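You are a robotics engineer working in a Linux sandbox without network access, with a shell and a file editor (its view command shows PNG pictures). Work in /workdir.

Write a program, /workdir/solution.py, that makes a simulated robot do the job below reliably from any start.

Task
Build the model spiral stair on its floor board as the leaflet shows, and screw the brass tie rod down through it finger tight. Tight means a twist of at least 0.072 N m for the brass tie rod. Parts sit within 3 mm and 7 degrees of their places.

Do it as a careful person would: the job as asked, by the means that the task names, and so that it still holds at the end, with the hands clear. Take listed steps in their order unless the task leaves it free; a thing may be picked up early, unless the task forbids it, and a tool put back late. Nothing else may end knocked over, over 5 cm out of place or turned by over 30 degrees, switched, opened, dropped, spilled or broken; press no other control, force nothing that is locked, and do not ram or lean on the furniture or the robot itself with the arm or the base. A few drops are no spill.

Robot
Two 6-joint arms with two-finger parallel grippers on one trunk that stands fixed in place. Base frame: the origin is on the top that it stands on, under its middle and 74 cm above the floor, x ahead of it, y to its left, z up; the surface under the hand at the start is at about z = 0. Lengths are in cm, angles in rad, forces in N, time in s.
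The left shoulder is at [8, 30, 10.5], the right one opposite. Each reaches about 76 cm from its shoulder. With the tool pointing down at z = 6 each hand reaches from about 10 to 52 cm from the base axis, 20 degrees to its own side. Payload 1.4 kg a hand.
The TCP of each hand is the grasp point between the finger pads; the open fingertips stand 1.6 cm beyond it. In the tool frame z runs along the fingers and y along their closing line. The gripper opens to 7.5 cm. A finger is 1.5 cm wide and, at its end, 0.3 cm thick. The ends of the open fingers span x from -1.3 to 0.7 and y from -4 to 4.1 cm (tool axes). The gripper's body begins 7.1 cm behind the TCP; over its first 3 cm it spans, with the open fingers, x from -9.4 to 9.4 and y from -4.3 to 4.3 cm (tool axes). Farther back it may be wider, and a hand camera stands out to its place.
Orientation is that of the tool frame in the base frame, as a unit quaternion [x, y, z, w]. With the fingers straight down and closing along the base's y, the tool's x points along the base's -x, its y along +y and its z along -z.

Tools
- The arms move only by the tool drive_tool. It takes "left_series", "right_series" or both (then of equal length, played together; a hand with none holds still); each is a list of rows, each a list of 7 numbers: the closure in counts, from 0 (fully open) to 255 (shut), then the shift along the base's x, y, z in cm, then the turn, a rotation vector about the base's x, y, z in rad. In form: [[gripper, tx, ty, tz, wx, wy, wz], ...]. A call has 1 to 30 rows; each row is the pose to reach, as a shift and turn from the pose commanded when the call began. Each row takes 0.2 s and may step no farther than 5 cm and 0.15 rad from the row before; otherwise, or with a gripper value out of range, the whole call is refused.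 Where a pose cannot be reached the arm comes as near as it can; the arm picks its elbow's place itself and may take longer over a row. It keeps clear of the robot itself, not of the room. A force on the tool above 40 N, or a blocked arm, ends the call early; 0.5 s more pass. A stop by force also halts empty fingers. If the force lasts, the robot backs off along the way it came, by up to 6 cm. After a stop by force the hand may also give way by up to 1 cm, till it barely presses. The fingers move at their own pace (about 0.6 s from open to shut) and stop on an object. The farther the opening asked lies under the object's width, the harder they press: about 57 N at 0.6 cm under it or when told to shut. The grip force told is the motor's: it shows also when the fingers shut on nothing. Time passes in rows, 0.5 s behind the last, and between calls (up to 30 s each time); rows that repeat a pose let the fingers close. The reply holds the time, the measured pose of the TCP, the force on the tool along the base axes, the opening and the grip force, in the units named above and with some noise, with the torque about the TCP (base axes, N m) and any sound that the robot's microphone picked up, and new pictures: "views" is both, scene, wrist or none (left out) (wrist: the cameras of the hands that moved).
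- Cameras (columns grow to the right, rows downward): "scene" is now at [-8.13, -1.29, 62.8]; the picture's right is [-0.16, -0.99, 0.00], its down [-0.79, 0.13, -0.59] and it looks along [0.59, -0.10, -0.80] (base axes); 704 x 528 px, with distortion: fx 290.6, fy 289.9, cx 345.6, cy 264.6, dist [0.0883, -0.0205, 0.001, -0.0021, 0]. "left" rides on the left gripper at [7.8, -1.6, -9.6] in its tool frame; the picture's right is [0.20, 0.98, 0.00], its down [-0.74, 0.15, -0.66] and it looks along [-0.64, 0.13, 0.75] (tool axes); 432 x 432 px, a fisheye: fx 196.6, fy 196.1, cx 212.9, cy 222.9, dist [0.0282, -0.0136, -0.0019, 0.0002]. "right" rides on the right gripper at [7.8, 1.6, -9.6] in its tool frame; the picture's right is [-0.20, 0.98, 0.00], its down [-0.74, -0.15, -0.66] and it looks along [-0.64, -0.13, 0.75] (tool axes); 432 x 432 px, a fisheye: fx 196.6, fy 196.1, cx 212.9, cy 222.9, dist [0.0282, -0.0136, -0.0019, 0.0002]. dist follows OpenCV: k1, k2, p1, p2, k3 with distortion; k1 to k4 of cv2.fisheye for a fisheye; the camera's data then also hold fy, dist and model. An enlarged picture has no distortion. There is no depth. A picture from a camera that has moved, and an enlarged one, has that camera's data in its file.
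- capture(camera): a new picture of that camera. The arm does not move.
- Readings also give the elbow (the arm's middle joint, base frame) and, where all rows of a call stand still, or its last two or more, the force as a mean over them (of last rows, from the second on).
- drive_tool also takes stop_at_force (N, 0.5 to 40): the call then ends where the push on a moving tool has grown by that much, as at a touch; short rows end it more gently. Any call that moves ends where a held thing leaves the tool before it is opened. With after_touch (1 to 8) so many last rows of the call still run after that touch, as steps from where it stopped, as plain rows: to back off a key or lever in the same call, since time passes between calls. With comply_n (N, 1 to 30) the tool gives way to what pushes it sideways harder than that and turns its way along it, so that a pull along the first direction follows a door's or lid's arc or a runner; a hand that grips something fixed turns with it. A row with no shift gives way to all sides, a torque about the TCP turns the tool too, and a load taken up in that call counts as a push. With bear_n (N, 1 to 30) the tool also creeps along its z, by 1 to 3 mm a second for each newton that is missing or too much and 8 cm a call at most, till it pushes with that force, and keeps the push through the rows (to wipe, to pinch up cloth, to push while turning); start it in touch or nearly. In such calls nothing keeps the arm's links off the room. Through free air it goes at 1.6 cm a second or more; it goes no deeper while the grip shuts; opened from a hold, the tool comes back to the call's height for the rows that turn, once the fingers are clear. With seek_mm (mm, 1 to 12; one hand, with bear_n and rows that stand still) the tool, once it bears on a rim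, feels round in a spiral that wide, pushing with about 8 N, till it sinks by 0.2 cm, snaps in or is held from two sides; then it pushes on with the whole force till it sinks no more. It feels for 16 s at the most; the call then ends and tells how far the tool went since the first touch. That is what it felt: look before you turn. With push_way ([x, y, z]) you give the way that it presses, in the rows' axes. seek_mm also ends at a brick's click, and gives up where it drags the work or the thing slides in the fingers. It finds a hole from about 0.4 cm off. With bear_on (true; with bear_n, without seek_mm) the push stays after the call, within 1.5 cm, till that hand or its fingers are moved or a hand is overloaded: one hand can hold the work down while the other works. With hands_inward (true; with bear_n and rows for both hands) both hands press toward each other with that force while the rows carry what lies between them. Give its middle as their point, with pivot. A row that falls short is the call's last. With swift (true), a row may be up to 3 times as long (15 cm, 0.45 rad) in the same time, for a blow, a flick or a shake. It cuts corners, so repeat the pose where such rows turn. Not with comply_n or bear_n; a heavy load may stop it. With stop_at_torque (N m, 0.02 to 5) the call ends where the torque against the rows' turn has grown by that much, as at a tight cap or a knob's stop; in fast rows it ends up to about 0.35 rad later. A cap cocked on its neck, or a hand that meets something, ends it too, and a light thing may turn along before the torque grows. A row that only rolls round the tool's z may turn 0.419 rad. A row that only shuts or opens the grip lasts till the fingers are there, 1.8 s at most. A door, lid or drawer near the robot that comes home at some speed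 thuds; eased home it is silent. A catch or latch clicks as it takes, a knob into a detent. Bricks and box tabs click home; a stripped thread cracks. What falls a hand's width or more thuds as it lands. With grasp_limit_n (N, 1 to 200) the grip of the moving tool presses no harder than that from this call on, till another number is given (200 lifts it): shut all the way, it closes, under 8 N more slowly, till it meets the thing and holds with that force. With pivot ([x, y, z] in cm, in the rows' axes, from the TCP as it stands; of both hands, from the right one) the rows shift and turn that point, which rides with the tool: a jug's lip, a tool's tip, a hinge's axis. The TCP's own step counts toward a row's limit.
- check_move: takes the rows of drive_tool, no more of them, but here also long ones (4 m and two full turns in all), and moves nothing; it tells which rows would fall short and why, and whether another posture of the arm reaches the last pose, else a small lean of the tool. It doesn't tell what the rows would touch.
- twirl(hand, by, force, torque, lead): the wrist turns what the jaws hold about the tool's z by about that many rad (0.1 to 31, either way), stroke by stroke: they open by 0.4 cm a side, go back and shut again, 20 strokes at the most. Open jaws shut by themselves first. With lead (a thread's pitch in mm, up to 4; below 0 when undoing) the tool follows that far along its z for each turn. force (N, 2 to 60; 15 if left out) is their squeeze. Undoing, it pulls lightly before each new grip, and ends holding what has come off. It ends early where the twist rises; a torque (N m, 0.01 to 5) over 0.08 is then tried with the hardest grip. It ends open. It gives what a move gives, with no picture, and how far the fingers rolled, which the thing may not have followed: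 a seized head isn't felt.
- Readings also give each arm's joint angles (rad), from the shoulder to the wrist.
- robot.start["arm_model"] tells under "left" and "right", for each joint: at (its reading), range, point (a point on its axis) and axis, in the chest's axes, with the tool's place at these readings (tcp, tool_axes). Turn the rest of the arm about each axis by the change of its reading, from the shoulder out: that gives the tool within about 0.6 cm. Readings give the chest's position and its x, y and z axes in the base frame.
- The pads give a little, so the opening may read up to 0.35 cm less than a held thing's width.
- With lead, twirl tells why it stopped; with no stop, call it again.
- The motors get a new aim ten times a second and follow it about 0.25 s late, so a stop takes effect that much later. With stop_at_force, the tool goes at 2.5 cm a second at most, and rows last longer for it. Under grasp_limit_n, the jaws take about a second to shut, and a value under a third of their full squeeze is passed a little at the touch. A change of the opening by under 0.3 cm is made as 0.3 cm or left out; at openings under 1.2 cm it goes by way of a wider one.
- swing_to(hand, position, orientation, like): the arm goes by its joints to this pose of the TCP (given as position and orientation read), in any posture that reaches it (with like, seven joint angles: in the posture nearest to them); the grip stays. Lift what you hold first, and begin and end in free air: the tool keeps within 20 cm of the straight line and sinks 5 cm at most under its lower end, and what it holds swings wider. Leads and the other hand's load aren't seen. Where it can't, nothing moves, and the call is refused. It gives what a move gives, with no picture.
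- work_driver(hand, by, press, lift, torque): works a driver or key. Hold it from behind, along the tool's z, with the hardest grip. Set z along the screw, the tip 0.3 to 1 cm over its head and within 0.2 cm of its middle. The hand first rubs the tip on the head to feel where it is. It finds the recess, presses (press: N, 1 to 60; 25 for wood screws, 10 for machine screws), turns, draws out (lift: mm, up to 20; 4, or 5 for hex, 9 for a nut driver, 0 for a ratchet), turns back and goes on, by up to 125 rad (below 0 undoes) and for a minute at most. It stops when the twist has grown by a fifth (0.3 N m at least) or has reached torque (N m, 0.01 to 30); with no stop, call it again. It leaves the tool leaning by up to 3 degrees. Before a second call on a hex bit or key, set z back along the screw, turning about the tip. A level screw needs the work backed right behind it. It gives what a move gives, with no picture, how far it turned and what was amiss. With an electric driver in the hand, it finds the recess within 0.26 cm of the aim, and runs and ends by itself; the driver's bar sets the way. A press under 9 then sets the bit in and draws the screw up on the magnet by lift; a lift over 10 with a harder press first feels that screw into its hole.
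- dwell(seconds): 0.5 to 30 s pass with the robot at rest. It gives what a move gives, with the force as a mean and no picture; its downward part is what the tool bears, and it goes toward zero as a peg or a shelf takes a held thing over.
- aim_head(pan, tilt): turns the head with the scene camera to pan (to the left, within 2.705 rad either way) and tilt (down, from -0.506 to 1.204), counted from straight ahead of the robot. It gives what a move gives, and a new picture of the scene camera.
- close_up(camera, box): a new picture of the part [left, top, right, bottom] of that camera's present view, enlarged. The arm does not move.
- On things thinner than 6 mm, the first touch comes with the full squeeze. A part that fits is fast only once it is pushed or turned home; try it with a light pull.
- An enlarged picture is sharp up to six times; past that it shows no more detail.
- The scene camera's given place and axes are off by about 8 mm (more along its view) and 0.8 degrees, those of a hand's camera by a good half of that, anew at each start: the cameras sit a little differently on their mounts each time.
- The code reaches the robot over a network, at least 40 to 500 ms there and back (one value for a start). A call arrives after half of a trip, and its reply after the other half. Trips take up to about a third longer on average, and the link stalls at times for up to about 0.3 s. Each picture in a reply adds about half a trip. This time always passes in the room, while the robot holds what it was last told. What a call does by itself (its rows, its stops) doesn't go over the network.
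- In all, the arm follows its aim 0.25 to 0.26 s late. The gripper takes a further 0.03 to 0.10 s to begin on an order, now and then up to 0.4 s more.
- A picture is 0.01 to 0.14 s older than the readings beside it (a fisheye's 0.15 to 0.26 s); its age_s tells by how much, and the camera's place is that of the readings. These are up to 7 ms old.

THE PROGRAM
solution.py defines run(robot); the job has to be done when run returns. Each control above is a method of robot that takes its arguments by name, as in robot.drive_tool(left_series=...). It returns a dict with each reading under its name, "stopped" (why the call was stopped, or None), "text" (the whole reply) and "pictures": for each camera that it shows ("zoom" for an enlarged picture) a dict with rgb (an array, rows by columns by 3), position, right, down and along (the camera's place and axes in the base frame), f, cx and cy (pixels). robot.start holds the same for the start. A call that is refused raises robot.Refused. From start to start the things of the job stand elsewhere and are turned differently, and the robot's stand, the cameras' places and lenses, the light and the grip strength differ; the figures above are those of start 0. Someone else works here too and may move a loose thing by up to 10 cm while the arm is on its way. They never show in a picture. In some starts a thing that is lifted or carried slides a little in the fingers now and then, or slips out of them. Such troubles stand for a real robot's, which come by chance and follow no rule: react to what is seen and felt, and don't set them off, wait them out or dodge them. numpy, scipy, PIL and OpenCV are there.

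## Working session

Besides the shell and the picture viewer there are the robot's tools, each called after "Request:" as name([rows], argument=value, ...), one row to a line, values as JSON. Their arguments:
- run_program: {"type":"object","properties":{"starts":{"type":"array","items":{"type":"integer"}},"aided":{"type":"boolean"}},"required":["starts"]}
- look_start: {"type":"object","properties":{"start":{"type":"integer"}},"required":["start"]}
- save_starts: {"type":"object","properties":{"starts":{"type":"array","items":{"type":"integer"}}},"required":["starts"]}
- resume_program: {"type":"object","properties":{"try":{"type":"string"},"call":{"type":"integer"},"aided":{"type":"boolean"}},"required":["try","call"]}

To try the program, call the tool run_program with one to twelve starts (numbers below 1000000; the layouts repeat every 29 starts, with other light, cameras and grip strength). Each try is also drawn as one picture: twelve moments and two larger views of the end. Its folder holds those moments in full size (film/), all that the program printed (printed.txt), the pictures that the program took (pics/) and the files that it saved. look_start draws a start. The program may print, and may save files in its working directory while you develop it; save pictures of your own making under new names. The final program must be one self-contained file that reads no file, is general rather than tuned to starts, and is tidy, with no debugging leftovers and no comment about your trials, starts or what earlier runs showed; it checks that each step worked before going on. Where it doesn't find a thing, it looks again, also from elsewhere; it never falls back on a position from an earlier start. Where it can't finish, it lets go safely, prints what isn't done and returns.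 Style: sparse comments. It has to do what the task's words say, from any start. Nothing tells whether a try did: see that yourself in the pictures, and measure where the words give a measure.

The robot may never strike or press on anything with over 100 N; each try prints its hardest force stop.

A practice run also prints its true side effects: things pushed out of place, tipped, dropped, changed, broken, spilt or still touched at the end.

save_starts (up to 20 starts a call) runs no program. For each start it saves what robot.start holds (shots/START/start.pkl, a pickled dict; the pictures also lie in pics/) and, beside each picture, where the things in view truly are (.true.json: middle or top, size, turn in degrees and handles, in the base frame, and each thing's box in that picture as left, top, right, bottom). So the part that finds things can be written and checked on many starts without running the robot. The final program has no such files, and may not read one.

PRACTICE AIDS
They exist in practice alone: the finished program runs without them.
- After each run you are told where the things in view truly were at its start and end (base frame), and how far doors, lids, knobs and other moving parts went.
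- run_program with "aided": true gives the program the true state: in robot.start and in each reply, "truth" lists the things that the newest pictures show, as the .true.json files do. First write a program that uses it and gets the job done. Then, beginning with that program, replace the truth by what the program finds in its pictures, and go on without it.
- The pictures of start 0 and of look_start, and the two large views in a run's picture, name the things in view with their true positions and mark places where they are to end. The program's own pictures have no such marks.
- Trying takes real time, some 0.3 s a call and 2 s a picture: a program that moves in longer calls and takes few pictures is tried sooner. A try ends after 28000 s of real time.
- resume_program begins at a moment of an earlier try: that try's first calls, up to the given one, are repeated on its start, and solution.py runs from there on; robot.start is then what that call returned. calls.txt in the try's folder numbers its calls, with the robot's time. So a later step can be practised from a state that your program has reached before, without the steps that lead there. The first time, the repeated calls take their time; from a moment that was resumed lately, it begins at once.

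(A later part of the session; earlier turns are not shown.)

```bash
cd /workdir; cat src/b_vis.py src/c_models.py
```

```text
# ---------------------------------------------------------------- solids

TABLE, BLACK, WOOD, EDGE, STEEL, SHINY, FLOOR, PLINTH, WALL, RED, BRASS, HAND, BLOCK, BORE, SLATE = range(15)
COLOURS = np.array([[170, 170, 170], [38, 36, 36], [160, 105, 45], [130, 78, 28], [135, 135, 138], [0, 0, 0],
                    [170, 105, 42], [70, 38, 15], [110, 105, 105], [135, 45, 50], [135, 100, 25], [42, 42, 42],
                    [165, 135, 85], [15, 15, 15], [60, 60, 64]], float)


class Solid:
    """A convex solid; paint gives a face's material from its normal."""

    def __init__(self, points, paint, outline=True):
        self.points = np.array(points, float)
        self.outline = outline
        hull = ConvexHull(self.points)
        planes, face = [], []
        for e in hull.equations:
            same = [i for i, p in enumerate(planes) if np.abs(p - e).max() < 1e-6]
            if not same:
                planes.append(e)
            face.append(same[0] if same else len(planes) - 1)
        planes = np.array(planes)
        self.normals, self.offsets = planes[:, :3], -planes[:, 3]
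        self.material = np.array([paint(n) if callable(paint) else paint for n in self.normals])
        edges = []
        for s, (tri, near) in enumerate(zip(hull.simplices, hull.neighbors)):
            for k in range(3):
                if face[s] < face[near[k]]:
                    edges.append([tri[k - 1], tri[k - 2], face[s], face[near[k]]])
        self.edges = np.array(edges)
        self.sharp = (self.normals[self.edges[:, 2]] * self.normals[self.edges[:, 3]]).sum(1) < 0.82
        self.centre = (self.points.min(0) + self.points.max(0)) / 2
        self.radius = np.linalg.norm(self.points - self.centre, axis=1).max()


def ring(r, z, n=40, turn=0.0):
    a = turn + np.arange(n) * 2 * np.pi / n
    r = r / math.sqrt(math.cos(np.pi / n)) if n > 4 else r * math.sqrt(2)
    return np.c_[r * np.cos(a), r * np.sin(a), np.full(n, z)]


def turned(profile, n=40, turn=0.0):
    return np.vstack([ring(r, z, n, turn) for r, z in profile])


def block(x, y, z):
    return np.array([[a, b, c] for a in x for b in y for c in z], float)


def tube(a, b, r, n=12):
    d = np.array(b, float) - a
    w = d / np.linalg.norm(d)
    u = np.cross(w, [0.31, 0.95, 0.02] if abs(w[2]) > 0.8 else [0, 0, 1.0])
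    u /= np.linalg.norm(u)
    return turned([(r, 0), (r, np.linalg.norm(d))], n) @ np.array([u, np.cross(w, u), w]) + a


def polar(r, angle, z):
    return np.array([r * math.cos(angle), r * math.sin(angle), z])


def cast(bodies, eye, rays):
    """First hit of unit rays: distance, material, and an id of the face."""
    n = len(rays)
    depth, material, ident = np.full(n, np.inf), np.zeros(n, int), np.full(n, -1)
    for b, (solids, T) in enumerate(bodies):
        o, v = T[:3, :3].T @ (eye - T[:3, 3]), rays @ T[:3, :3]
        c = np.array([s.centre for s in solids]) - o
        near = (c * c).sum(1) - (v @ c.T) ** 2 < np.array([s.radius for s in solids]) ** 2
        for k in np.flatnonzero(near.any(0)):
            s, i = solids[k], np.flatnonzero(near[:, k])
            slope = v[i] @ s.normals.T
            slope[np.abs(slope) < 1e-12] = 1e-12
            t = (s.offsets - s.normals @ o) / slope
            enter = np.where(slope < 0, t, -np.inf)
            face, first = enter.argmax(1), enter.max(1)
            hit = (first < np.where(slope > 0, t, np.inf).min(1)) & (first > 0) & (first < depth[i])
            i, face = i[hit], face[hit]
            depth[i], material[i], ident[i] = first[hit], s.material[face], (b * 1000 + k) * 1000 + face
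    return depth, material, ident


# ---------------------------------------------------------------- pictures

def table_colour(rgb):
    """The commonest bright and greyish colour of a picture."""
    c = np.asarray(rgb, float)[::3, ::3, :3].reshape(-1, 3)
    c = c[(np.ptp(c, axis=1) < 0.25 * c.max(1)) & (c.max(1) > 70)]
    return np.median(c[c.sum(1) >= np.percentile(c.sum(1), 40)], axis=0)


class View:
    """A picture, balanced to the table's colour, with its camera."""

    def __init__(self, picture, white):
        p = picture
        self.rgb = (np.asarray(p['rgb'])[:, :, :3] * (COLOURS[TABLE] / white)).astype(np.float32)
        self.h, self.w = self.rgb.shape[:2]
        self.T = pose(ortho(np.array([p['right'], p['down'], p['along']], float).T), p['position'])
        self.f, self.c = np.array([p['f'], p.get('fy') or p['f']]), np.array([p['cx'], p['cy']])
        self.fisheye = p.get('model') == 'fisheye'
        self.k = np.array(p['dist'], float) if p.get('dist') is not None else np.zeros(5)

    @property
    def eye(self):
        return self.T[:3, 3]

    def moved(self, T):
        view = copy.copy(self)
        view.T = T @ self.T
        return view

    def project(self, X):
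        c = (np.asarray(X, float) - self.eye) @ self.T[:3, :3]
        k = self.k
        if self.fisheye:
            r = np.hypot(c[..., 0], c[..., 1]) + 1e-9
            a = np.arctan2(r, c[..., 2])
            s = np.minimum(a * a, 2.5)
            m = c[..., :2] * (a * (1 + s * (k[0] + s * (k[1] + s * (k[2] + s * k[3])))) / r)[..., None]
        else:
            m = c[..., :2] / np.maximum(c[..., 2:], 1e-3)
            x, y = m[..., 0], m[..., 1]
            s = np.minimum(x * x + y * y, 3.0)
            m = m * (1 + s * (k[0] + s * (k[1] + s * k[4])))[..., None] + np.stack(
                [2 * k[2] * x * y + k[3] * (s + 2 * x * x), k[2] * (s + 2 * y * y) + 2 * k[3] * x * y], -1)
        return m * self.f + self.c

    def rays(self, uv):
        m = ((np.asarray(uv, float) - self.c) / self.f).reshape(-1, 1, 2)
        if self.fisheye:
            m = cv2.fisheye.undistortPoints(m, np.eye(3), self.k)
        elif self.k.any():
            m = cv2.undistortPoints(m, np.eye(3), self.k)
        return unit(np.c_[m.reshape(-1, 2), np.ones(len(m))]) @ self.T[:3, :3].T

    def inside(self, uv, margin=2.0):
        ok = (uv >= margin).all(-1) & (uv[..., 0] < self.w - 1 - margin) & (uv[..., 1] < self.h - 1 - margin)
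        if self.fisheye:
            ok &= np.linalg.norm(uv - self.c, axis=-1) < 0.505 * self.w - margin
        return ok

    def sample(self, uv, image=None):
        uv = np.asarray(uv, np.float32)
        flat = uv.reshape(-1, 2)
        pad = np.zeros((-len(flat) % 512, 2), np.float32)
        image = self.rgb if image is None else image
        out = cv2.remap(image, np.vstack([flat, pad]).reshape(-1, 512, 2), None, cv2.INTER_LINEAR,
                        borderMode=cv2.BORDER_REPLICATE)
        return out.reshape(-1, *image.shape[2:])[:len(flat)].reshape(*uv.shape[:-1], *image.shape[2:])


# ---------------------------------------------------------------- fitting a model's edges to pictures

def contour(solids, T, view, others, spacing):
    """Points on the model's edges that should show, with the colour step expected across each."""
    eye = T[:3, :3].T @ (view.eye - T[:3, 3])
    ends, info = [], []
    for k, s in enumerate(solids):
        if s.outline:
            front = s.normals @ eye > s.offsets
            a, b = front[s.edges[:, 2]], front[s.edges[:, 3]]
            e = np.flatnonzero((a != b) | (a & b & s.sharp))
            ends.append(s.points[s.edges[e, :2]])
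            info.append(np.c_[np.full(len(e), k), s.edges[e], (a & b)[e]])
    ends, info = np.vstack(ends), np.vstack(info)
    world = ends @ T[:3, :3].T + T[:3, 3]
    span = np.linalg.norm(unit(world[:, 0] - view.eye) - unit(world[:, 1] - view.eye), axis=1) * view.f[0]
    count = np.diff(np.floor(np.r_[0, np.cumsum(span)] / spacing)).astype(int)
    e = np.repeat(np.arange(len(ends)), count)
    share = ((np.arange(len(e)) - np.repeat(np.cumsum(count) - count, count) + 0.5) / count[e])[:, None]
    X = world[e, 0] * (1 - share) + world[e, 1] * share
    keep = view.inside(view.project(X))
    e, share, X = e[keep], share[keep], X[keep]
    if len(e) == 0:
        return None
    along = unit(world[e, 1] - world[e, 0])
    ray, far = unit(X - view.eye), np.linalg.norm(X - view.eye, axis=1)
    side = unit(np.cross(along, ray) + 1e-12)
    uv = view.project(X)
    tangent = unit(view.project(X + 0.01 * along) - uv + 1e-12)
    normal = np.c_[-tangent[:, 1], tangent[:, 0]]
    gain = ((view.project(X + 0.01 * side) - uv) * normal).sum(1) * 100
    normal *= np.where(gain < 0, -1, 1)[:, None]
    crease = info[e, 5] == 1
    off = side * np.where(crease, 2.5 / (np.abs(gain) + 1e-6), np.minimum(1.5 / (np.abs(gain) + 1e-6), 0.12))[:, None]
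    depth, material, ident = (a.reshape(3, -1) for a in cast(
        [(solids, T)] + list(others), view.eye, np.vstack([ray, unit(X - off - view.eye), unit(X + off - view.eye)])))
    faces = np.sort(info[e, :1] * 1000 + info[e, 3:5], axis=1)
    step = COLOURS[material[2]] - COLOURS[material[1]]
    step[(material[1:] == SHINY).any(0)] = np.nan
    own = (ident[1:] >= 0) & (ident[1:] < 1000000)
    keep = (depth[0] > far - 0.04) & ~(np.linalg.norm(step, axis=1) < 48) & own.any(0)
    keep &= (own | (depth[1:] > far - 0.15)).all(0)
    keep &= ~crease | (np.sort(ident[1:].T, axis=1) == faces).all(1)
    if not keep.any():
        return None
    return dict(local=((X - T[:3, 3]) @ T[:3, :3])[keep], normal=normal[keep], step=step[keep],
                solid=info[e, 0][keep], ends=info[e, 1:3][keep], share=share[keep], material=material[1:, keep].T)


def find_edges(view, uv, normal, step, reach):
    """Offsets along the normals to the best matching colour steps, and their strengths."""
    stride = max(1.0, reach / 14)
    n = int(np.ceil(reach / stride)) + 2
    s = np.arange(-n, n + 1) * stride
    tangent = np.c_[normal[:, 1], -normal[:, 0]]
    line = uv[:, None] + s[:, None] * normal[:, None]
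    image = view.rgb if stride < 1.5 else cv2.GaussianBlur(view.rgb, (0, 0), 0.45 * stride)
    profile = sum(view.sample(line + t * stride * tangent[:, None], image) for t in (-1.2, 0, 1.2)) / 3
    grad = profile[:, 2:] - profile[:, :-2]
    size = np.linalg.norm(grad, axis=2) + 1e-6
    score = np.where(np.isnan(step[:, :1]), 0.6 * size, (grad * unit(step)[:, None]).sum(2))
    score = np.where(view.inside(line[:, 1:-1], 1), np.maximum(score, 0) ** 2 / size, 0)
    mid = score[:, 1:-1]
    peak = (mid >= score[:, :-2]) & (mid > score[:, 2:])
    i = (np.minimum(mid, 60) ** 0.7 * mid ** 0.3 * peak * np.exp(-0.7 * (s[2:-2] / reach) ** 2)).argmax(1) + 1
    rows = np.arange(len(uv))
    a, b, c = score[rows, i - 1], score[rows, i], score[rows, i + 1]
    offset = s[i + 1] + stride * np.clip(0.5 * (a - c) / np.minimum(a - 2 * b + c, -1e-6), -0.5, 0.5)
    return offset, np.where(peak[rows, i - 1], b, 0)


def fit(solids, T, views, others=(), reach=0.4, prior=None, sigma=(1, 1, 1, 0.15, 0.15, 0.15)):
    """Pose of a model in the views, searched from reach cm down; also the share and number of agreeing edge points."""
    prior = T if prior is None else prior
    stiff = np.diag(1 / np.square(sigma))
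    middle = apply(T, np.mean([s.centre for s in solids], axis=0))
    density = [view.f[0] / max(np.linalg.norm(middle - view.eye), 8.0) for view in views]
    finest = 2.2 / max(density)
    share, agree = 0.0, 0
    for span in np.geomspace(max(reach, finest), finest, 2 + max(0, int(math.log(reach / finest) / 0.6))):
        found, total = [], 0
        for view, per_cm in zip(views, density):
            c = contour(solids, T, view, others, np.clip(per_cm / 10, 2, 5))
            if c:
                pixels = np.clip(span * per_cm, 2.2, 36)
                uv = view.project(apply(T, c['local']))
                offset, strength = find_edges(view, uv, c['normal'], c['step'], pixels)
                sure = ~np.isnan(c['step'][:, 0])
                weight = np.clip((strength - 5) / 20, 0, 1) * np.where(sure, 1, 0.5 * (span < 0.1))
                found.append((view, c['local'], c['normal'], uv + offset[:, None] * c['normal'], weight, sure,
                              np.geomspace(pixels * 0.7, max(0.6, pixels * 0.15), 5), max(1.2, 0.025 * per_cm)))
                total += sure.sum()
        if total < 8:
            return T, 0.0, 0
        for k in range(5):
            H, g = stiff.copy(), stiff @ between(T, prior)
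            agree = 0
            for view, local, normal, target, weight, sure, scales, close in found:
                lever = local @ T[:3, :3].T
                uv = view.project(lever + T[:3, 3] + np.vstack([np.zeros(3), np.eye(3) * 1e-3])[:, None])
                G = ((uv[1:] - uv[0]) * normal).sum(2).T * 1e3
                J = np.c_[G, np.cross(lever, G)]
                r = ((target - uv[0]) * normal).sum(1)
                w = weight / (1 + (r / scales[k]) ** 2) ** 2 / (4 * scales[k] ** 2)
                H += (J.T * w) @ J
                g += J.T @ (w * r)
                agree += int(((np.abs(r) < close) & (weight > 0.1) & sure).sum())
            T = nudge(T, np.linalg.solve(H, g))
        share = agree / total
    return T, share, agree
# ---------------------------------------------------------------- the parts and the gripper

STEP_TURN, RISE, SPIGOT = math.radians(30), 1.49, 0.6
FIRST_TURN, FLOOR_Z, PEDESTAL_Z = math.radians(150), 2.0, 3.19
TREADS = 9
ROD_SHAFT, ROD_FOOT, STAND_Z = 15.8, 0.6, 5.4


def capped(top, side):
    return lambda n: top if n[2] > 0.3 else side


def bore(z):
    return Solid(turned([(0.228, z - 0.01), (0.228, z + 0.003)], 20), BORE)


def spigot(z, turn):
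    profile = [(0.505, z), (0.505, z + SPIGOT - 0.125), (0.405, z + SPIGOT)]
    return [Solid(turned(profile, 4, turn + np.pi / 4), capped(STEEL, SHINY)), bore(z + SPIGOT)]


def hub(z0, z1, paint=BLACK):
    return Solid(turned([(1.0, z0), (1.0, z1 - 0.055), (0.945, z1)]), paint)


def plate(a0, a1):
    arc = np.linspace(a0, a1, 2 + int((a1 - a0) / 0.1))
    return [Solid([polar(r, a, z) for z in heights for r, angles in ((5.6, arc), (0.62, (a0, a1))) for a in angles], paint)
            for heights, paint in (((0.12, 0.345), capped(WOOD, EDGE)), ((0, 0.12), BLACK))]


def railing(posts, angles, heights):
    line = [polar(6.0, a, z) for a, z in zip(angles, heights)]
    solids = [Solid(tube(a, b, 0.133), WOOD) for a, b in zip(line, line[1:])]
    for a in posts:
        solids.append(Solid(tube(polar(6.0, a, 0.3), polar(6.0, a, np.interp(a, angles, heights)), 0.092), BLACK))
        solids.append(Solid(block([5.5, 6.12], [-0.13, 0.13], [0, 0.3]) @ rz(a).T, BLACK, outline=False))
    return solids


def tread_model():
    angles = np.linspace(-0.236, 0.236, 5)
    return ([hub(0, RISE)] + spigot(RISE, STEP_TURN) + plate(-STEP_TURN / 2, STEP_TURN / 2)
            + railing([0], angles, 5.83 + RISE * angles / STEP_TURN))


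def landing_model():
    angles = np.r_[np.linspace(-0.236, 0.264, 5), np.linspace(0.39, 1.021, 6)]
    return ([hub(0, RISE, capped(SLATE, BLACK)), bore(RISE)] + plate(-STEP_TURN / 2, 2 * STEP_TURN)
            + railing([0, 0.436, 0.873], angles, np.minimum(5.83 + RISE * angles / STEP_TURN, 6.59)))


def board_model():
    mat = block([3.41, 6.82], [-1.1, 1.1], [FLOOR_Z, FLOOR_Z + 0.02]) @ rz(math.radians(115)).T
    return [Solid(block([-9, 9], [-9, 9], [0, FLOOR_Z]), capped(FLOOR, PLINTH)),
            Solid(block([8, 9], [-9, 9], [FLOOR_Z, 6.3]), WALL),
            Solid(block([-2.05, 8], [-9, -8], [FLOOR_Z, 6.3]), WALL),
            Solid(turned([(1.3, FLOOR_Z), (1.3, FLOOR_Z + 0.22), (0.95, FLOOR_Z + 0.25)]), BLACK),
            hub(FLOOR_Z, PEDESTAL_Z), Solid(mat, RED)] + spigot(PEDESTAL_Z, FIRST_TURN)


@functools.lru_cache(None)
def gripper_model(gap):
    tip = [[0.4, -0.038, 1.6], [0.4, 0.259, 1.6], [-0.894, -0.072, 1.312], [-0.894, 0.078, 1.312]]
    middle = [[0.409, 0.093, -0.951], [0.409, 0.746, -0.951], [-2.955, 0.075, -0.951], [-2.955, 0.375, -0.951]]
    root = [[0.45, 0.29, -4.8], [0.444, 2.405, -4.8], [-6.46, 0.326, -4.8], [-6.46, 2.2, -4.8]]
    carrier = block([-8.5, 0.7], [0.1, 2.5], [-7, -4.6])
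    solids = [Solid((np.array(points) + [0, gap / 2, 0]) * [1, side, 1], HAND, outline)
              for side in (-1, 1) for points, outline in ((tip + middle, True), (middle + root, True), (carrier, False))]
    return solids + [Solid(block([-9.4, 0.9], [-4.5, 4.5], [-10, -6.3]), HAND, outline=False)]


def rod_model():
    shaft = [(0.19, 0.25 - ROD_SHAFT), (0.19, 0)]
    knob = [(0.74, 0), (0.8, 0.07), (0.8, 1.1), (0.33, 1.3)]
    finial = [(0.32, 1.3), (0.43, 1.58), (0.43, 1.84), (0.07, 2.17)]
    point = Solid(turned([(0.07, 0), (0.18, 0.25)], 24), BLACK, outline=False)
    return [Solid(turned(profile, 24) + ROD_SHAFT * UP, BRASS) for profile in (shaft, knob, finial)] + [point]


def stand_model():
    return [Solid(block([-2, 2], [-2, 2], [0.5, STAND_Z]), BLOCK), Solid(block([-2.9, 2.9], [-2.9, 2.9], [0, 0.5]), BLOCK)]


def seat(level):
    """Where the part of this level belongs, in the board's frame."""
    return pose(rz(FIRST_TURN + level * STEP_TURN), [0, 0, PEDESTAL_Z + level * RISE])


def dots(solids, cell):
    """Balls, as rows of place and radius, that cover the solids' surfaces."""
    points = []
    for s in solids:
        corners = s.points[ConvexHull(s.points).simplices]
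        n = int(2 * s.radius / cell * 2) + 2
        mix = np.array([[i, j, n - i - j] for i in range(n + 1) for j in range(n + 1 - i)]) / n
        points.append((mix @ corners).reshape(-1, 3))
    points = np.vstack(points)
    points = points[points[:, 2] > 0.01]
    _, group = np.unique(np.floor(points / cell + 0.5), axis=0, return_inverse=True)
    count = np.bincount(group.ravel())
    return np.c_[np.stack([np.bincount(group.ravel(), c) / count for c in points.T], 1), np.full(len(count), 0.35 * cell)]


def carried(T, balls):
    return np.c_[apply(T, balls[:, :3]), balls[:, 3]]


def placed(solids, T):
    """The solids moved by T, to be joined to others as one model."""
    copies = [copy.copy(s) for s in solids]
    for s in copies:
        s.points, s.centre, s.normals = apply(T, s.points), apply(T, s.centre), s.normals @ T[:3, :3].T
        s.offsets = s.offsets + s.normals @ T[:3, 3]
    return copies
```

```bash
cd /workdir; cat src/c_search.py src/e_plan.py
```

```text
# ---------------------------------------------------------------- finding things on the table

def evidence(view, hiding=()):
    """Maps from -1 to 1 of what each pixel looks like; 0 where something known is in the way."""
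    r, g, b = np.moveaxis(cv2.GaussianBlur(view.rgb, (0, 0), 0.6), 2, 0)
    total = r + g + b
    orange = 2 * np.minimum(1.3 * (r - g), g - b) / (total + 40)
    wood = np.clip((orange - 0.13) / 0.08, -1, 1)
    dark = np.minimum(np.clip((250 - total) / 70, -1, 1), -wood)
    red = np.clip(((r - g - 2 * np.abs(g - b)) / (total + 40) - 0.08) / 0.06, -1, 1)
    yellow = np.minimum(np.clip(((g - b - 1.25 * (r - g)) / (total + 40) - 0.005) / 0.02, -1, 1),
                        np.clip(((r - b) / (total + 40) - 0.09) / 0.04, -1, 1))
    uv = np.stack(np.meshgrid(np.arange(view.w), np.arange(view.h)), -1)
    shown = view.inside(uv, 1).astype(np.float32)
    if hiding:
        coarse = uv[1::3, 1::3]
        free = np.isinf(cast(hiding, view.eye, view.rays(coarse.reshape(-1, 2)))[0]).reshape(coarse.shape[:2])
        shown *= cv2.resize(free.astype(np.float32), (view.w, view.h)) > 0.9
    maps = {'wood': wood, 'dark': dark, 'red': red, 'yellow': yellow, 'rail': cv2.dilate(wood, np.ones((5, 5)))}
    return {name: values * shown for name, values in maps.items()}


def part_pattern(a0, a1, rail):
    """Groups of a part's points, each with its map and weight."""
    fan = np.linspace(a0 + 0.13, a1 - 0.13, 2 if a1 < 0.5 else 5)
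    beside = [polar(r, a + side * 0.6 / r, 0.2) for r in (2.5, 3.7, 5) for a, side in ((a0, -1), (a1, 1))]
    return [('wood', 0.3, [polar(r, a, 0.3) for r in (2.6, 3.8, 5.0) for a in fan]),
            ('dark', 0.3, list(ring(0.7, 0.9, 6))),
            ('wood', -0.2, beside + [polar(6.4, a, 0.2) for a in fan]),
            ('dark', -0.15, list(ring(1.9, 0.6, 8))),
            ('rail', 0.05, [polar(6, a, z) for a, z in rail])]


def board_pattern():
    across = np.linspace(-8, 8, 6)
    return [('wood', 0.3, [[x, y, FLOOR_Z] for x in (-8.2, -4, 4, 7) for y in (-7, -3.5, 0, 8.2)]),
            ('dark', 0.15, list(ring(0.6, 2.7, 6))),
            ('red', 0.15, [polar(r, math.radians(115), FLOOR_Z) for r in (4.2, 5.1, 6)]),
            ('wood', -0.2, [[-10.2, t, 0.5] for t in across] + [[t, 10.2, 0.5] for t in across]),
            ('wood', -0.2, [[8.5, t, 5] for t in across] + [[t, -8.5, 5] for t in np.linspace(-1, 7, 6)])]


def rack_pattern():
    return [('yellow', 0.2, list(ring(0.3, 16.3, 5))),
            ('rail', 0.15, [[0, 0, z] for z in np.arange(7, 15.5, 1.2)]),
            ('yellow', 0.3, list(ring(1.4, STAND_Z - 0.3, 4, np.pi / 4)) + list(ring(2.3, 0.5, 4, np.pi / 4))),
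            ('yellow', -0.35, list(ring(1.7, 16.3, 8)) + list(ring(1.3, 12, 6)) + list(ring(4.2, 0, 8)))]


def on_leaflet(spots):
    return [[0.447 * up, left, 0.894 * up] for left, up in spots]


def leaflet_pattern():
    """The three strongly coloured drawings on the stair's leaflet, and the paper round them."""
    return [('wood', 0.35, on_leaflet([(-14.3 + u, 4.6 + v) for u in (-2.6, 0, 2.6) for v in (-2.6, 2.6)])),
            ('wood', 0.2, on_leaflet([(16.3 + u, 20.7 + v) for u, v in ((-1.5, -0.5), (0, -0.7), (2, 0), (1, 2))])),
            ('wood', 0.1, on_leaflet([(-2.5, 2.3), (-0.5, 2.4), (-3.5, 3.5)])),
            ('wood', -0.35, on_leaflet([(-19, 4.6), (-9.6, 4.6), (-14.3, 0), (-14.3, 9.2), (16.3, 25.5), (16.3, 17.8),
                                        (20.7, 21), (3, 3), (-6.5, 3)]))]


class Kind:
    def __init__(self, name, solids, pattern, cell=0.9, fan=(0, 0)):
        self.name, self.solids, self.pattern, self.fan = name, solids, pattern, fan
        self.balls = dots(solids, cell)


TREAD = Kind('tread', tread_model(), part_pattern(-STEP_TURN / 2, STEP_TURN / 2, [(-0.15, 5.4), (0, 5.83), (0.15, 6.26)]),
             fan=(-STEP_TURN / 2, STEP_TURN / 2))
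LANDING = Kind('landing', landing_model(), part_pattern(-STEP_TURN / 2, 2 * STEP_TURN, [(0, 5.83), (0.45, 6.59), (0.9, 6.59)]),
               fan=(-STEP_TURN / 2, 2 * STEP_TURN))
BOARD = Kind('floor board', board_model(), board_pattern(), 1.0)
ROD = Kind('tie rod', rod_model(), None)
STAND = Kind('rod stand', stand_model(), None)
RACK = Kind('rod in its stand', STAND.solids + placed(ROD.solids, pose(None, ROD_FOOT * UP)), rack_pattern(), 1.6)
LEAFLET = Kind('leaflet', [Solid(np.add(block([0, 0.3], [-21, 21], [0])[:, None], on_leaflet([(0, 0), (0, 29.7)])).reshape(-1, 3), TABLE)],
               leaflet_pattern(), 2.0)


def search(pattern, view, maps, low, high, rest=np.eye(4), cell=0.3, turns=60, most=12):
    """Best poses, with their scores, of a thing that rests on the table between two corners."""
    groups = [(name, weight / len(points), apply(rest, points)) for name, weight, points in pattern]
    pad = int(max(np.linalg.norm(points[:, :2], axis=1).max() for _, _, points in groups) / cell) + 2
    nx, ny = (np.subtract(high, low) / cell).astype(int) + 1
    x, y = np.meshgrid(low[0] + np.arange(-pad, nx + pad) * cell, low[1] + np.arange(-pad, ny + pad) * cell, indexing='ij')
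    layers = {}
    best, best_turn = np.full((nx, ny), -9, np.float32), np.zeros((nx, ny))
    for turn in np.arange(turns) * 2 * np.pi / turns:
        score = np.zeros((nx, ny), np.float32)
        for name, weight, points in groups:
            for i, j, k in np.round(points @ rz(turn).T / cell).astype(int):
                if (name, weight, k) not in layers:
                    uv = view.project(np.stack([x, y, np.full(x.shape, k * cell)], -1))
                    layers[name, weight, k] = np.float32(weight) * view.sample(uv, maps[name])
                score += layers[name, weight, k][pad + i:pad + i + nx, pad + j:pad + j + ny]
        best_turn[score > best] = turn
        best = np.maximum(best, score)
    found = []
    for _ in range(most):
        i, j = np.unravel_index(best.argmax(), best.shape)
        top = np.where(np.hypot(x - x[pad + i, 0], y - y[0, pad + j])[pad:-pad, pad:-pad] < 2, best, -9)
        ii, jj = np.nonzero((top > best[i, j] - 0.02) & (np.abs(wrap(best_turn - best_turn[i, j])) < 0.3))
        turn = np.angle(np.exp(1j * best_turn[ii, jj]).sum())
        found.append((float(best[i, j]), pose(rz(turn), [low[0] + ii.mean() * cell, low[1] + jj.mean() * cell, 0]) @ rest))
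        best[top > -9] = -9
    return found
# ---------------------------------------------------------------- keeping clear

@functools.lru_cache(None)
def hand_shape(side, gap):
    """Six-sided blocks that hold the fingers, the gripper and its camera: their planes and their corners."""
    g, cam = gap / 2, 1.7 if side == 'right' else -1.7
    fingers = np.vstack([block([-0.7, 0.45], [-g - 0.25, g + 0.25], [1.6]), block([-6.5, 0.45], [-g - 2.4, g + 2.4], [-4.8])])
    pieces = [fingers, block([-8.5, 0.7], [-g - 2.5, g + 2.5], [-7, -4.6]), block([-9.4, 0.9], [-4.5, 4.5], [-10.1, -6.3]),
              block([-9, -1], [-4, 4], [-17, -10]), block([-1, 7], [cam / 2 - 1.3, cam / 2 + 1.3], [-14.5, -10]),
              block([6.4, 10], [cam - 1.7, cam + 1.7], [-12, -8.4])]
    solids = [Solid(points, HAND) for points in pieces]
    return np.vstack([s.normals for s in solids]), np.hstack([s.offsets for s in solids]), np.vstack(pieces)


def hand_distance(points, shape):
    outside = np.maximum(points @ shape[0].T - shape[1], 0)
    return np.sqrt(np.square(outside).reshape(len(points), len(shape[1]) // 6, 6).sum(2).min(1))


def strung(a, b, radius):
    n = int(np.linalg.norm(np.subtract(b, a)) / (0.6 * radius)) + 2
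    return np.c_[np.linspace(a, b, n), np.full(n, radius)]


class Room:
    """Obstacles as balls, over the table and in front of the leaning leaflets."""
    CLUTTER, RAILS, LEAFLET_SLOPE = 2.5, 6.5, 0.5

    def __init__(self, balls, back):
        self.balls, self.back = balls, back

    def clearance(self, arm, qs, gap, load=None, low=False):
        """Least distance at each row of joint angles; with low, fingers and load may go down to the table."""
        T, joints = arm.links(np.atleast_2d(qs))
        R, p = T[:, :3, :3], T[:, :3, 3]
        shape = hand_shape(arm.side, round(gap, 1))
        corners = shape[2]
        if load is not None:
            corners = np.vstack([load[:, :3], corners])
        outer = corners @ R.transpose(0, 2, 1) + p[:, None]
        room = np.minimum(outer[:, -32 if low else 0:, 2].min(1) - (self.CLUTTER if low else self.RAILS),
                          (self.back + self.LEAFLET_SLOPE * outer[..., 2] - outer[..., 0]).min(1))

        span = np.linalg.norm(corners - [0, 0, -6], axis=1).max() + 4
        i, j = np.nonzero(cdist(p - 6 * R[:, :, 2], self.balls[:, :3]) - self.balls[:, 3] < span)
        local = np.einsum('nk,nkl->nl', self.balls[j, :3] - p[i], R[i])
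        distance = hand_distance(local, shape)
        if load is not None and len(local):
            distance = np.minimum(distance, cdist(local, load[:, :3]).min(1) - load[0, 3])
        np.minimum.at(room, i, distance - self.balls[j, 3])

        along = np.linspace(0, 1, 6)[:, None, None]
        upper = joints[:, 0] + along * (joints[:, 1] - joints[:, 0])
        own = np.einsum('snk,nkl->snl', upper - p, R).reshape(-1, 3)
        room = np.minimum(room, hand_distance(own, shape).reshape(6, -1).min(0) - 4.0)
        fore = np.vstack([joints[:, k] + along * (joints[:, k + 1] - joints[:, k]) for k in (1, 2)])
        tall = self.balls[self.balls[:, 2] + self.balls[:, 3] > fore[..., 2].min() - 10]
        if len(tall):
            room = np.minimum(room, (cdist(fore.reshape(-1, 3), tall[:, :3]) - tall[:, 3]).min(1).reshape(12, -1).min(0) - 4.2)
        return np.minimum(room, 4.0)

    def route(self, arm, goal, gap, load=None):
        """Corners of a free path through joint space, or None."""
        start = arm.joints
        rng = np.random.default_rng(1)
        ends = np.array([start, goal])
        at_ends = self.clearance(arm, ends, gap, load)

        def apart(A, B):
            return (cdist(arm.chain.fk(A)[:, :3, 3], arm.chain.fk(B)[:, :3, 3]) + 12 * cdist(A, B, 'chebyshev'))

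        def free(qs, margin):
            need = np.minimum(margin, (at_ends - 0.3 + 0.12 * apart(qs, ends)).min(1))
            return self.clearance(arm, qs, gap, load) >= need

        for margin, count in ((2.5, 0), (2.5, 250), (2.0, 600), (1.2, 900)):
            share = np.clip(rng.uniform(-0.5, 1.5, (count, 1)), 0, 1)
            T = arm.chain.fk(start + share * (goal - start))
            spread = rng.choice([3, 6, 12], count)[:, None]
            T[:, :3, 3] += np.c_[rng.normal(size=(count, 2)) * spread, rng.uniform(0, 14, count)]
            out = rz(np.arctan2(T[:, 1, 3] - arm.chain.base[1], T[:, 0, 3] - arm.chain.base[0]))
            T[:, :3, :3] = (out @ about(1, -rng.uniform(0, 0.5, count)) @ rz(rng.normal(size=count) * 0.3)
                            @ out.transpose(0, 2, 1) @ T[:, :3, :3])
            vias = arm.chain.ik(T)
            vias = vias[arm.chain.spare(vias) > 0.06]
            nodes = np.vstack([ends, vias[free(vias, margin + 0.3)][:200] if len(vias) else vias])
            cost = apart(nodes, nodes) + 8
            checked = set()
            for _ in range(350):
                lengths, before = dijkstra(cost, indices=1, return_predecessors=True)
                if np.isinf(lengths[0]):
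                    break
                way = [0]
                while way[-1] != 1:
                    way.append(before[way[-1]])
                for a, b in zip(way, way[1:]):
                    if (a, b) not in checked:
                        if not free(np.linspace(nodes[a], nodes[b], 2 + int(cost[a, b] / 2)), margin).all():
                            cost[a, b] = cost[b, a] = np.inf
                            break
                        checked.add((a, b))
                else:
                    return nodes[way[1:]]
        return None


# ---------------------------------------------------------------- grasps of a hub

class Grasps:
    """All ways to take a part by its hub: tool poses in the part's frame, each with a cost of its own."""

    def __init__(self, kind):
        yaw, tilt = (a.ravel() for a in np.meshgrid(np.radians(np.arange(0, 360, 12)), np.linspace(-0.14, 0.7, 7)))
        middle, half = np.mean(kind.fan), np.ptp(kind.fan) / 2
        over_plate = np.abs(np.abs(wrap(yaw - middle)) - np.pi / 2) < half + 0.55
        R = tool_axes(yaw, tilt)
        corner = np.c_[-0.4 * np.cos(yaw), -0.4 * np.sin(yaw), np.where(over_plate, 0.6, 0.35)]
        T = np.array([pose(r, c - r @ [0.4, 0, 1.6]) for r, c in zip(R, corner)])
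        railing = kind.balls[kind.balls[:, 2] > 0.8]
        railing = railing[np.hypot(railing[:, 0], railing[:, 1]) > 4, :3]
        room = np.array([min(hand_distance(apply(inv(raised(t, h)), railing), hand_shape(side, OPEN)).min()
                             for h in (0, 1.5, 3) for side in ('left', 'right')) for t in T])
        hidden = np.clip(np.abs(wrap(yaw + np.pi - middle + 0.25)) - 1.7, 0, 2)
        cost = 3 * np.abs(tilt - 0.42) + 6 * np.clip(0.27 - tilt, 0, 1) + 0.6 * over_plate + 0.9 * hidden + 1 / np.clip(room, 0.1, 2.5)
        self.poses, self.cost = T[room > 0.7], cost[room > 0.7]


GRASPS = {kind: Grasps(kind) for kind in (TREAD, LANDING)}


def effort(arm, room, stages, grasps):
    """How awkward each grasp is while its part goes through these poses; infinite where it can't be done."""
    qs = arm.solve(np.array(stages)[:, None] @ grasps)
    spare = arm.chain.spare(qs).min(0)
    clear = np.zeros(len(grasps))
    ok = spare > 0.07
    if ok.any():
        clear[ok] = room.clearance(arm, qs[:, ok].reshape(-1, 6), OPEN, low=True).reshape(len(stages), -1).min(0)
    reach = np.linalg.norm(stages[0][:2, 3] - arm.chain.base[:2])
    cost = 0.25 / np.clip(spare, 0.01, 0.4) + 2 / np.clip(clear, 0.01, 3) + (max(reach - 34, 0) / 9) ** 2
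    return np.where(ok & (clear > 0.2), cost, np.inf)
```

```bash
cd /workdir; cat src/f_1world.py src/f_2moves.py
```

```text
# ---------------------------------------------------------------- what stands where

class Thing:
    def __init__(self, kind, T, quality=0.0):
        self.kind, self.T, self.quality = kind, T, quality
        self.failures = 0

    @property
    def body(self):
        return self.kind.solids, self.T

    @property
    def balls(self):
        return carried(self.T, self.kind.balls)

    def distance(self, other):
        return np.linalg.norm(self.T[:2, 3] - other.T[:2, 3])


def upright(T, z=0.0):
    return pose(rz(heading(T)), [T[0, 3], T[1, 3], z])


def detect(kinds, view, hiding, low, high, most=7, solids=None):
    """Things of these kinds that the view shows between two corners of the table, the surest first."""
    maps, found = evidence(view, hiding), []
    for kind in kinds:
        for score, T in search(kind.pattern, view, maps, low, high, most=most):
            if score > 0.4:
                T, share, agree = fit(solids or kind.solids, T, [view], hiding, 1.0 if kind is BOARD else 0.5,
                                      sigma=(1, 1, 0.5, 0.03, 0.03, 0.2))
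                DBG.say('   detect', kind.name, score, show(T), share, agree, level=2)  #D
                if share > 0.6 and agree > 30 and share + score > 1.25:
                    found.append(Thing(kind, T, share + score))
    found.sort(key=lambda f: -f.quality)
    return [f for i, f in enumerate(found) if all(f.distance(g) > 2.2 for g in found[:i])]


class World:
    """The board, the stack on it (in the board's frame), the loose parts and the rod."""
    LOW, HIGH = np.array([0, -50]), np.array([54, 52])
    CELLS = np.array([[x, y, 0.5] for x in range(4, 54, 2) for y in range(-48, 52, 2)])

    def __init__(self, link):
        self.link = link
        self.arms = [Arm(link, side) for side in ('left', 'right')]
        self.board = self.rod = self.stand = self.leaflet = None
        self.stack, self.parts = [], []
        self.back = 44.0
        self.unseen = np.ones(len(self.CELLS))
        self.scene_fix = np.eye(4)

    def stacked(self, levels=None):
        """The parts on the board; with levels, as they will stand when there are so many."""
        poses = self.stack if levels is None else [seat(k) for k in range(levels)]
        return [Thing(TREAD if k < TREADS else LANDING, self.board.T @ T) for k, T in enumerate(poses)]

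    def stair_model(self):
        return BOARD.solids + [s for k, T in enumerate(self.stack) for s in placed((TREAD if k < TREADS else LANDING).solids, T)]

    def fixed(self, levels=None):
        return [t for t in (self.board, self.rod, self.stand) if t] + (self.stacked(levels) if self.board else [])

    def things(self, skip=None):
        return [t for t in self.fixed() + self.parts if t is not skip]

    def missing(self, kind):
        return (TREADS if kind is TREAD else 1) - sum(t.kind is kind for t in self.things())

    def room(self, arm, things, alone=False):
        balls = [t.balls for t in things + [self.leaflet] if t]
        balls += [strung([0, 0, 3], [0, 0, 55], 3.3), np.c_[ring(3, 1.5, 10), np.full(10, 2)]]
        for other in self.arms:
            balls.append(strung(other.chain.base + UP, other.chain.base + 9 * UP, 4.5))
            if other is not arm and not alone:
                T, joints = other.links(other.joints)
                line = np.vstack([joints, apply(T, [[-4.4, 0, -7], [0, 0, -1]])])
                balls += [strung(a, b, 5.0) for a, b in zip(line, line[1:])]
                balls.append(strung(*apply(T, [[0, 0, -12], [8, 0, -10]]), 3))
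        self.back = max([self.back] + [max(t.balls[:, 0].max() + 0.8, t.T[0, 3] + 5) for t in self.things()])
        return Room(np.vstack(balls), self.back)

    def arm_bodies(self):
        bodies = []
        for arm in self.arms:
            T, joints = arm.links(arm.joints)
            line = np.vstack([arm.chain.base, joints, apply(T, [[-4.4, 0, -9]])])
            bodies += [([Solid(tube(a, b, 4.2), HAND) for a, b in zip(line, line[1:])], np.eye(4)), (arm.body()[0], T)]
        return bodies

    def scene(self, whole=None, points=None):
        """A picture of the scene camera; given a whole one, an enlarged one that takes in the points."""
        box = None
        if whole is not None:
            uv, size = whole.project(points), np.array([whole.w, whole.h])
            half = size * np.clip((np.ptp(uv, axis=0) / size).max(), 1 / 6, 1) / 2
            middle = np.clip((uv.min(0) + uv.max(0)) / 2, half, size - half)
            box = np.r_[middle - half, middle + half]
        return self.link.picture('scene', box).moved(self.scene_fix)

    def pick_out(self, kind, whole, hiding, solids=None):
        """One large thing anywhere on the table, from the scene camera."""
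        for score, guess in search(kind.pattern, whole, evidence(whole, hiding), self.LOW, self.HIGH, cell=0.4, most=3):
            close = self.scene(whole, apply(guess, block([-11, 11], [-11, 11], [0, 14])))
            for found in detect([kind], close, hiding, guess[:2, 3] - 3, guess[:2, 3] + 3, 1, solids):
                DBG.say(kind.name, show(found.T), found.quality)  #D
                DBG.draw('find', [close], [(solids or kind.solids, found.T)])  #D
                return found.T
        return None

    def find_board(self, whole):
        T = self.pick_out(BOARD, whole, self.arm_bodies(), self.stair_model())
        if T is not None:
            self.board = Thing(BOARD, upright(T))
            self.scene_fix = raised(self.scene_fix, -T[2, 3])
        return T is not None

    def find_rod(self, whole):
        T = self.pick_out(RACK, whole, self.arm_bodies() + [self.board.body])
        if T is not None:
            self.rod, self.stand = Thing(ROD, upright(T, ROD_FOOT)), Thing(STAND, upright(T))
        return T is not None

    def find_leaflet(self, whole):
        maps = evidence(whole, self.arm_bodies() + [self.board.body])
        score, T = search(LEAFLET.pattern, whole, maps, (self.board.T[0, 3] + 9, -40), (66, 40), cell=0.5, turns=180, most=1)[0]
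        DBG.say('leaflet', score, show(T))  #D
        if score > 0.5 and abs(heading(T)) < 0.6:
            self.leaflet, self.back = Thing(LEAFLET, T), max(self.back, T[0, 3] - 0.5)

    def find_parts(self, whole):
        """Forgets the loose parts and finds them anew in enlarged pictures of the scene camera."""
        hiding = self.arm_bodies() + [t.body for t in self.fixed()]
        kinds = [TREAD, LANDING] if len(self.stack) < TREADS else [LANDING]
        found = []
        xs, ys = np.linspace(self.LOW[0], self.HIGH[0], 3), np.linspace(self.LOW[1], self.HIGH[1], 4)
        for (x0, x1), (y0, y1) in itertools.product(zip(xs, xs[1:]), zip(ys, ys[1:])):
            view = self.scene(whole, block([x0 - 3, x1 + 3], [y0 - 3, y1 + 3], [0, 7]))
            found += detect(kinds, view, hiding, (x0 - 1, y0 - 1), (x1 + 1, y1 + 1))
        self.parts = []
        for f in sorted(found, key=lambda f: -f.quality):
            if all(f.distance(p) > 2.2 for p in self.parts) and self.missing(f.kind) > 0:
                self.parts.append(Thing(f.kind, upright(f.T), f.quality))
        self.unseen = np.exp(-np.square(np.linalg.norm(self.CELLS - self.board.T[:3, 3], axis=1) / 30))
        self.unseen *= np.abs(apply(inv(self.board.T), self.CELLS)).max(1) > 9.5
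        self.unseen *= 1 - 0.97 * self.shown(whole, hiding, self.CELLS)

    @staticmethod
    def shown(view, hiding, cells):
        """How well, from 0 to 1, the view would show a part at each of these places."""
        points = (cells[:, None] + np.vstack([np.zeros(3), ring(2.5, 0, 5)])).reshape(-1, 3)
        rays = points - view.eye
        free = view.inside(view.project(points), 6) & (rays @ view.T[:3, 2] > 0)
        free[free] = cast(hiding, view.eye, unit(rays[free]))[0] > np.linalg.norm(rays[free], axis=1) - 0.3
        sharp = np.clip((40 - np.linalg.norm(cells - view.eye, axis=1)) / 12, 0, 1) if view.fisheye else 1
        return free.reshape(len(cells), -1).mean(1) ** 3 * sharp

    def glance(self, arm, centre, span=14, target=None):
        """Looks at the table with a hand camera; corrects the arm by the parts known, and the parts by the picture."""
        local = arm.look()
        tool = arm.tool
        hiding = [(arm.body()[0], tool)] + [t.body for t in self.fixed()]
        found = detect([TREAD, LANDING], local.moved(tool), hiding, centre - span, centre + span)
        pairs = [(p, f, p.T[:2, 3] - f.T[:2, 3]) for f in found for p in self.parts
                 if f.kind is p.kind and abs(wrap(heading(f.T) - heading(p.T))) < 0.15 and f.distance(p) < 2.2]
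        if pairs:
            p, f, _ = max(pairs, key=lambda a: sum(np.linalg.norm(a[2] - b[2]) < 1.2 for b in pairs)
                          + 0.5 * (a[0] is target) - 0.01 * np.linalg.norm(a[1].T[:3, 3] - tool[:3, 3]))
            DBG.say('glance innovation', between(f.T, p.T) * U, len(found), len(pairs))  #D
            arm.anchor(inv(tool) @ f.T, p.T)
        view, seen = local.moved(arm.tool), []
        for f in found:
            T = arm.tool @ inv(tool) @ f.T
            T[:3, 3] = view.eye + (T[:3, 3] - view.eye) * view.eye[2] / (view.eye[2] - T[2, 3])
            f.T = upright(T)
            same = [p for p in self.parts if p not in seen and p.distance(f) < 2.5]
            if not same and self.missing(f.kind) <= 0:
                same = [p for p in self.parts if p not in seen and p.kind is f.kind and p.distance(f) < 14
                        and all(p.distance(g) > 2.5 for g in found)]
            if same:
                part = min(same, key=f.distance)
                if part.kind is f.kind or f.quality > part.quality:
                    if part.distance(f) > 0.8:  #D
                        DBG.say('part moved', show(part.T), show(f.T))  #D
                    part.kind, part.T = f.kind, f.T
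                    seen.append(part)
            elif self.missing(f.kind) > 0:
                DBG.say('new part', f.kind.name, show(f.T), f.quality)  #D
                self.parts.append(f)
                seen.append(f)
        DBG.draw('glance', [view], [p.body for p in seen], [(arm.body()[0], arm.tool)])  #D
        near = np.abs(self.CELLS[:, :2] - centre).max(1) < span
        self.unseen[near] *= 1 - 0.9 * self.shown(view, hiding, self.CELLS[near])
        return seen
# ---------------------------------------------------------------- getting about and looking round

class Mover:
    def __init__(self, robot):
        self.link = Link(robot)
        self.world = World(self.link)
        self.arms = self.world.arms
        self.rng = np.random.default_rng(0)
        self.held = None

    @staticmethod
    def parked(arm):
        out = np.sign(arm.chain.base[1]) * 0.95
        return arm.chain.ik(pose(tool_axes(out, 0.45), arm.chain.base + polar(29, out, 25)))

    def wake(self):
        """Calibrates the hand cameras and takes the arms up and out of the scene camera's way."""
        for arm in self.arms:
            arm.calibrate()
            x, y, z = arm.tool[:3, 3]
            corners = [arm.solve(pose(tool_axes(0, tilt), [x, y, height])) for tilt, height in ((0.2, z + 6), (0.5, 25))]
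            arm.follow(arm.path([arm.joints] + corners + [self.parked(arm)], 3.5))
        self.link.call('aim_head', pan=0, tilt=1.0)

    def go(self, arm, q, load=None):
        route = self.world.room(arm, self.world.things()).route(arm, q, arm.gap, load) if arm.chain.spare(q) > 0 else None
        if route is None:
            raise Halted('there is no free way')
        DBG.say('route', arm.side, len(route), arm.links(route)[0][:, :3, 3].round(0).tolist())  #D
        arm.travel(route)

    def park(self, arm):
        if np.abs(arm.joints - self.parked(arm)).max() > 0.1:
            self.go(arm, self.parked(arm))

    def move(self, arm, goal, load=None):
        for other in self.arms:
            if other is not arm:
                self.park(other)
        self.go(arm, arm.solve(goal), load)

    def vantages(self, arm, cells, hiding):
        """Safe poses of the tool, each with how much of the cells its camera would show."""
        n = 900
        out = self.rng.uniform(-1.5, 1.5, n) - np.sign(arm.chain.base[1]) * 0.4
        T = np.tile(np.eye(4), (n, 1, 1))
        T[:, :3, :3] = tool_axes(out + self.rng.uniform(-0.9, 0.9, n), self.rng.uniform(0.05, 0.55, n))
        T[:, :3, 3] = arm.chain.base + np.c_[unit(np.c_[np.cos(out), np.sin(out)]) * self.rng.uniform(18, 48, (n, 1)),
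                                             self.rng.uniform(13, 25, n)]
        T = T[(arm.chain.spare(arm.solve(T)) > 0.12) & (cdist(T[:, :3, 3], cells).min(1) < 30)]
        if len(T):
            T = T[self.world.room(arm, self.world.things(), alone=True).clearance(arm, arm.solve(T), OPEN) >= 4]
        return [(self.world.shown(arm.camera.moved(t), hiding + [(arm.body()[0], t)], cells), t) for t in T]

    def explore(self, kinds):
        """Looks with the hands where the scene camera can't, while parts of these kinds are missing."""
        world = self.world
        for _ in range(6):
            if all(world.missing(kind) <= 0 for kind in kinds):
                return
            weight = world.unseen * (cdist(world.CELLS, np.vstack([t.balls for t in world.things()])[:, :3]).min(1) > 1.5)
            cells = world.CELLS[self.rng.choice(len(weight), 50, p=weight ** 2 / np.square(weight).sum())]
            shown, T, arm = max(((shown, T, arm) for arm in self.arms
                                 for shown, T in self.vantages(arm, cells, [t.body for t in world.fixed()])),
                                key=lambda v: v[0].sum())
            DBG.say('explore', arm.side, shown.sum(), shown @ cells / shown.sum())  #D
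            self.acquaint(arm)
            self.move(arm, T)
            world.glance(arm, shown @ cells[:, :2] / shown.sum(), 20)

    def acquaint(self, arm):
        """Has an arm look at the board once, to bring its camera and the scene camera into agreement."""
        world = self.world
        if arm.at_stair is None:
            cells = apply(world.board.T, np.vstack([ring(5.5, FLOOR_Z, 4, np.pi / 4), [[0, 0, PEDESTAL_Z]]]))
            views = self.vantages(arm, cells, [t.body for t in (world.rod, world.stand) if t])
            self.move(arm, max(views, key=lambda v: v[0].sum() - 0.03 * np.linalg.norm(v[1][:3, 3] - cells[-1]))[1])
            self.seek_stair(arm, arm.look(), [arm.body()], 5)

    def seek_stair(self, arm, view, hiding, doubt=2.0):
        """Finds the board near its place; within doubt the arm is corrected, beyond it the board has been moved."""
        world, tool = self.world, arm.tool
        centre = world.board.T[:2, 3]
        found = detect([BOARD], view.moved(tool), [(s, tool @ T) for s, T in hiding], centre - 14, centre + 14, 2, world.stair_model())
        if not found:
            raise Halted('the board is not to be seen')
        B = inv(tool) @ found[0].T
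        B, share, _ = fit(world.stair_model(), B, [view], hiding, 0.4)
        DBG.say('seek stair', between(tool @ B, world.board.T) * U, share)  #D
        DBG.draw('stair', [view], [(world.stair_model(), B)], hiding)  #D
        if found[0].distance(world.board) > doubt or abs(wrap(heading(tool @ B) - heading(world.board.T))) > 0.1:
            world.board.T = upright(tool @ B)
        arm.anchor(B, world.board.T)
        arm.at_stair = arm.lean, arm.offset

    def survey(self):
        """Finds everything anew, with the arms out of the way."""
        world = self.world
        for arm in self.arms:
            self.park(arm)
        whole = world.scene()
        if not world.find_board(whole):
            raise Halted('the floor board is not to be seen')
        whole = world.scene()
        world.find_leaflet(whole)
        world.find_rod(whole)
        world.find_parts(whole)
        DBG.say('parts', [(p.kind.name[0], *show(p.T)[[0, 1, 3]].round().tolist()) for p in world.parts])  #D
        self.explore([TREAD, LANDING])
```

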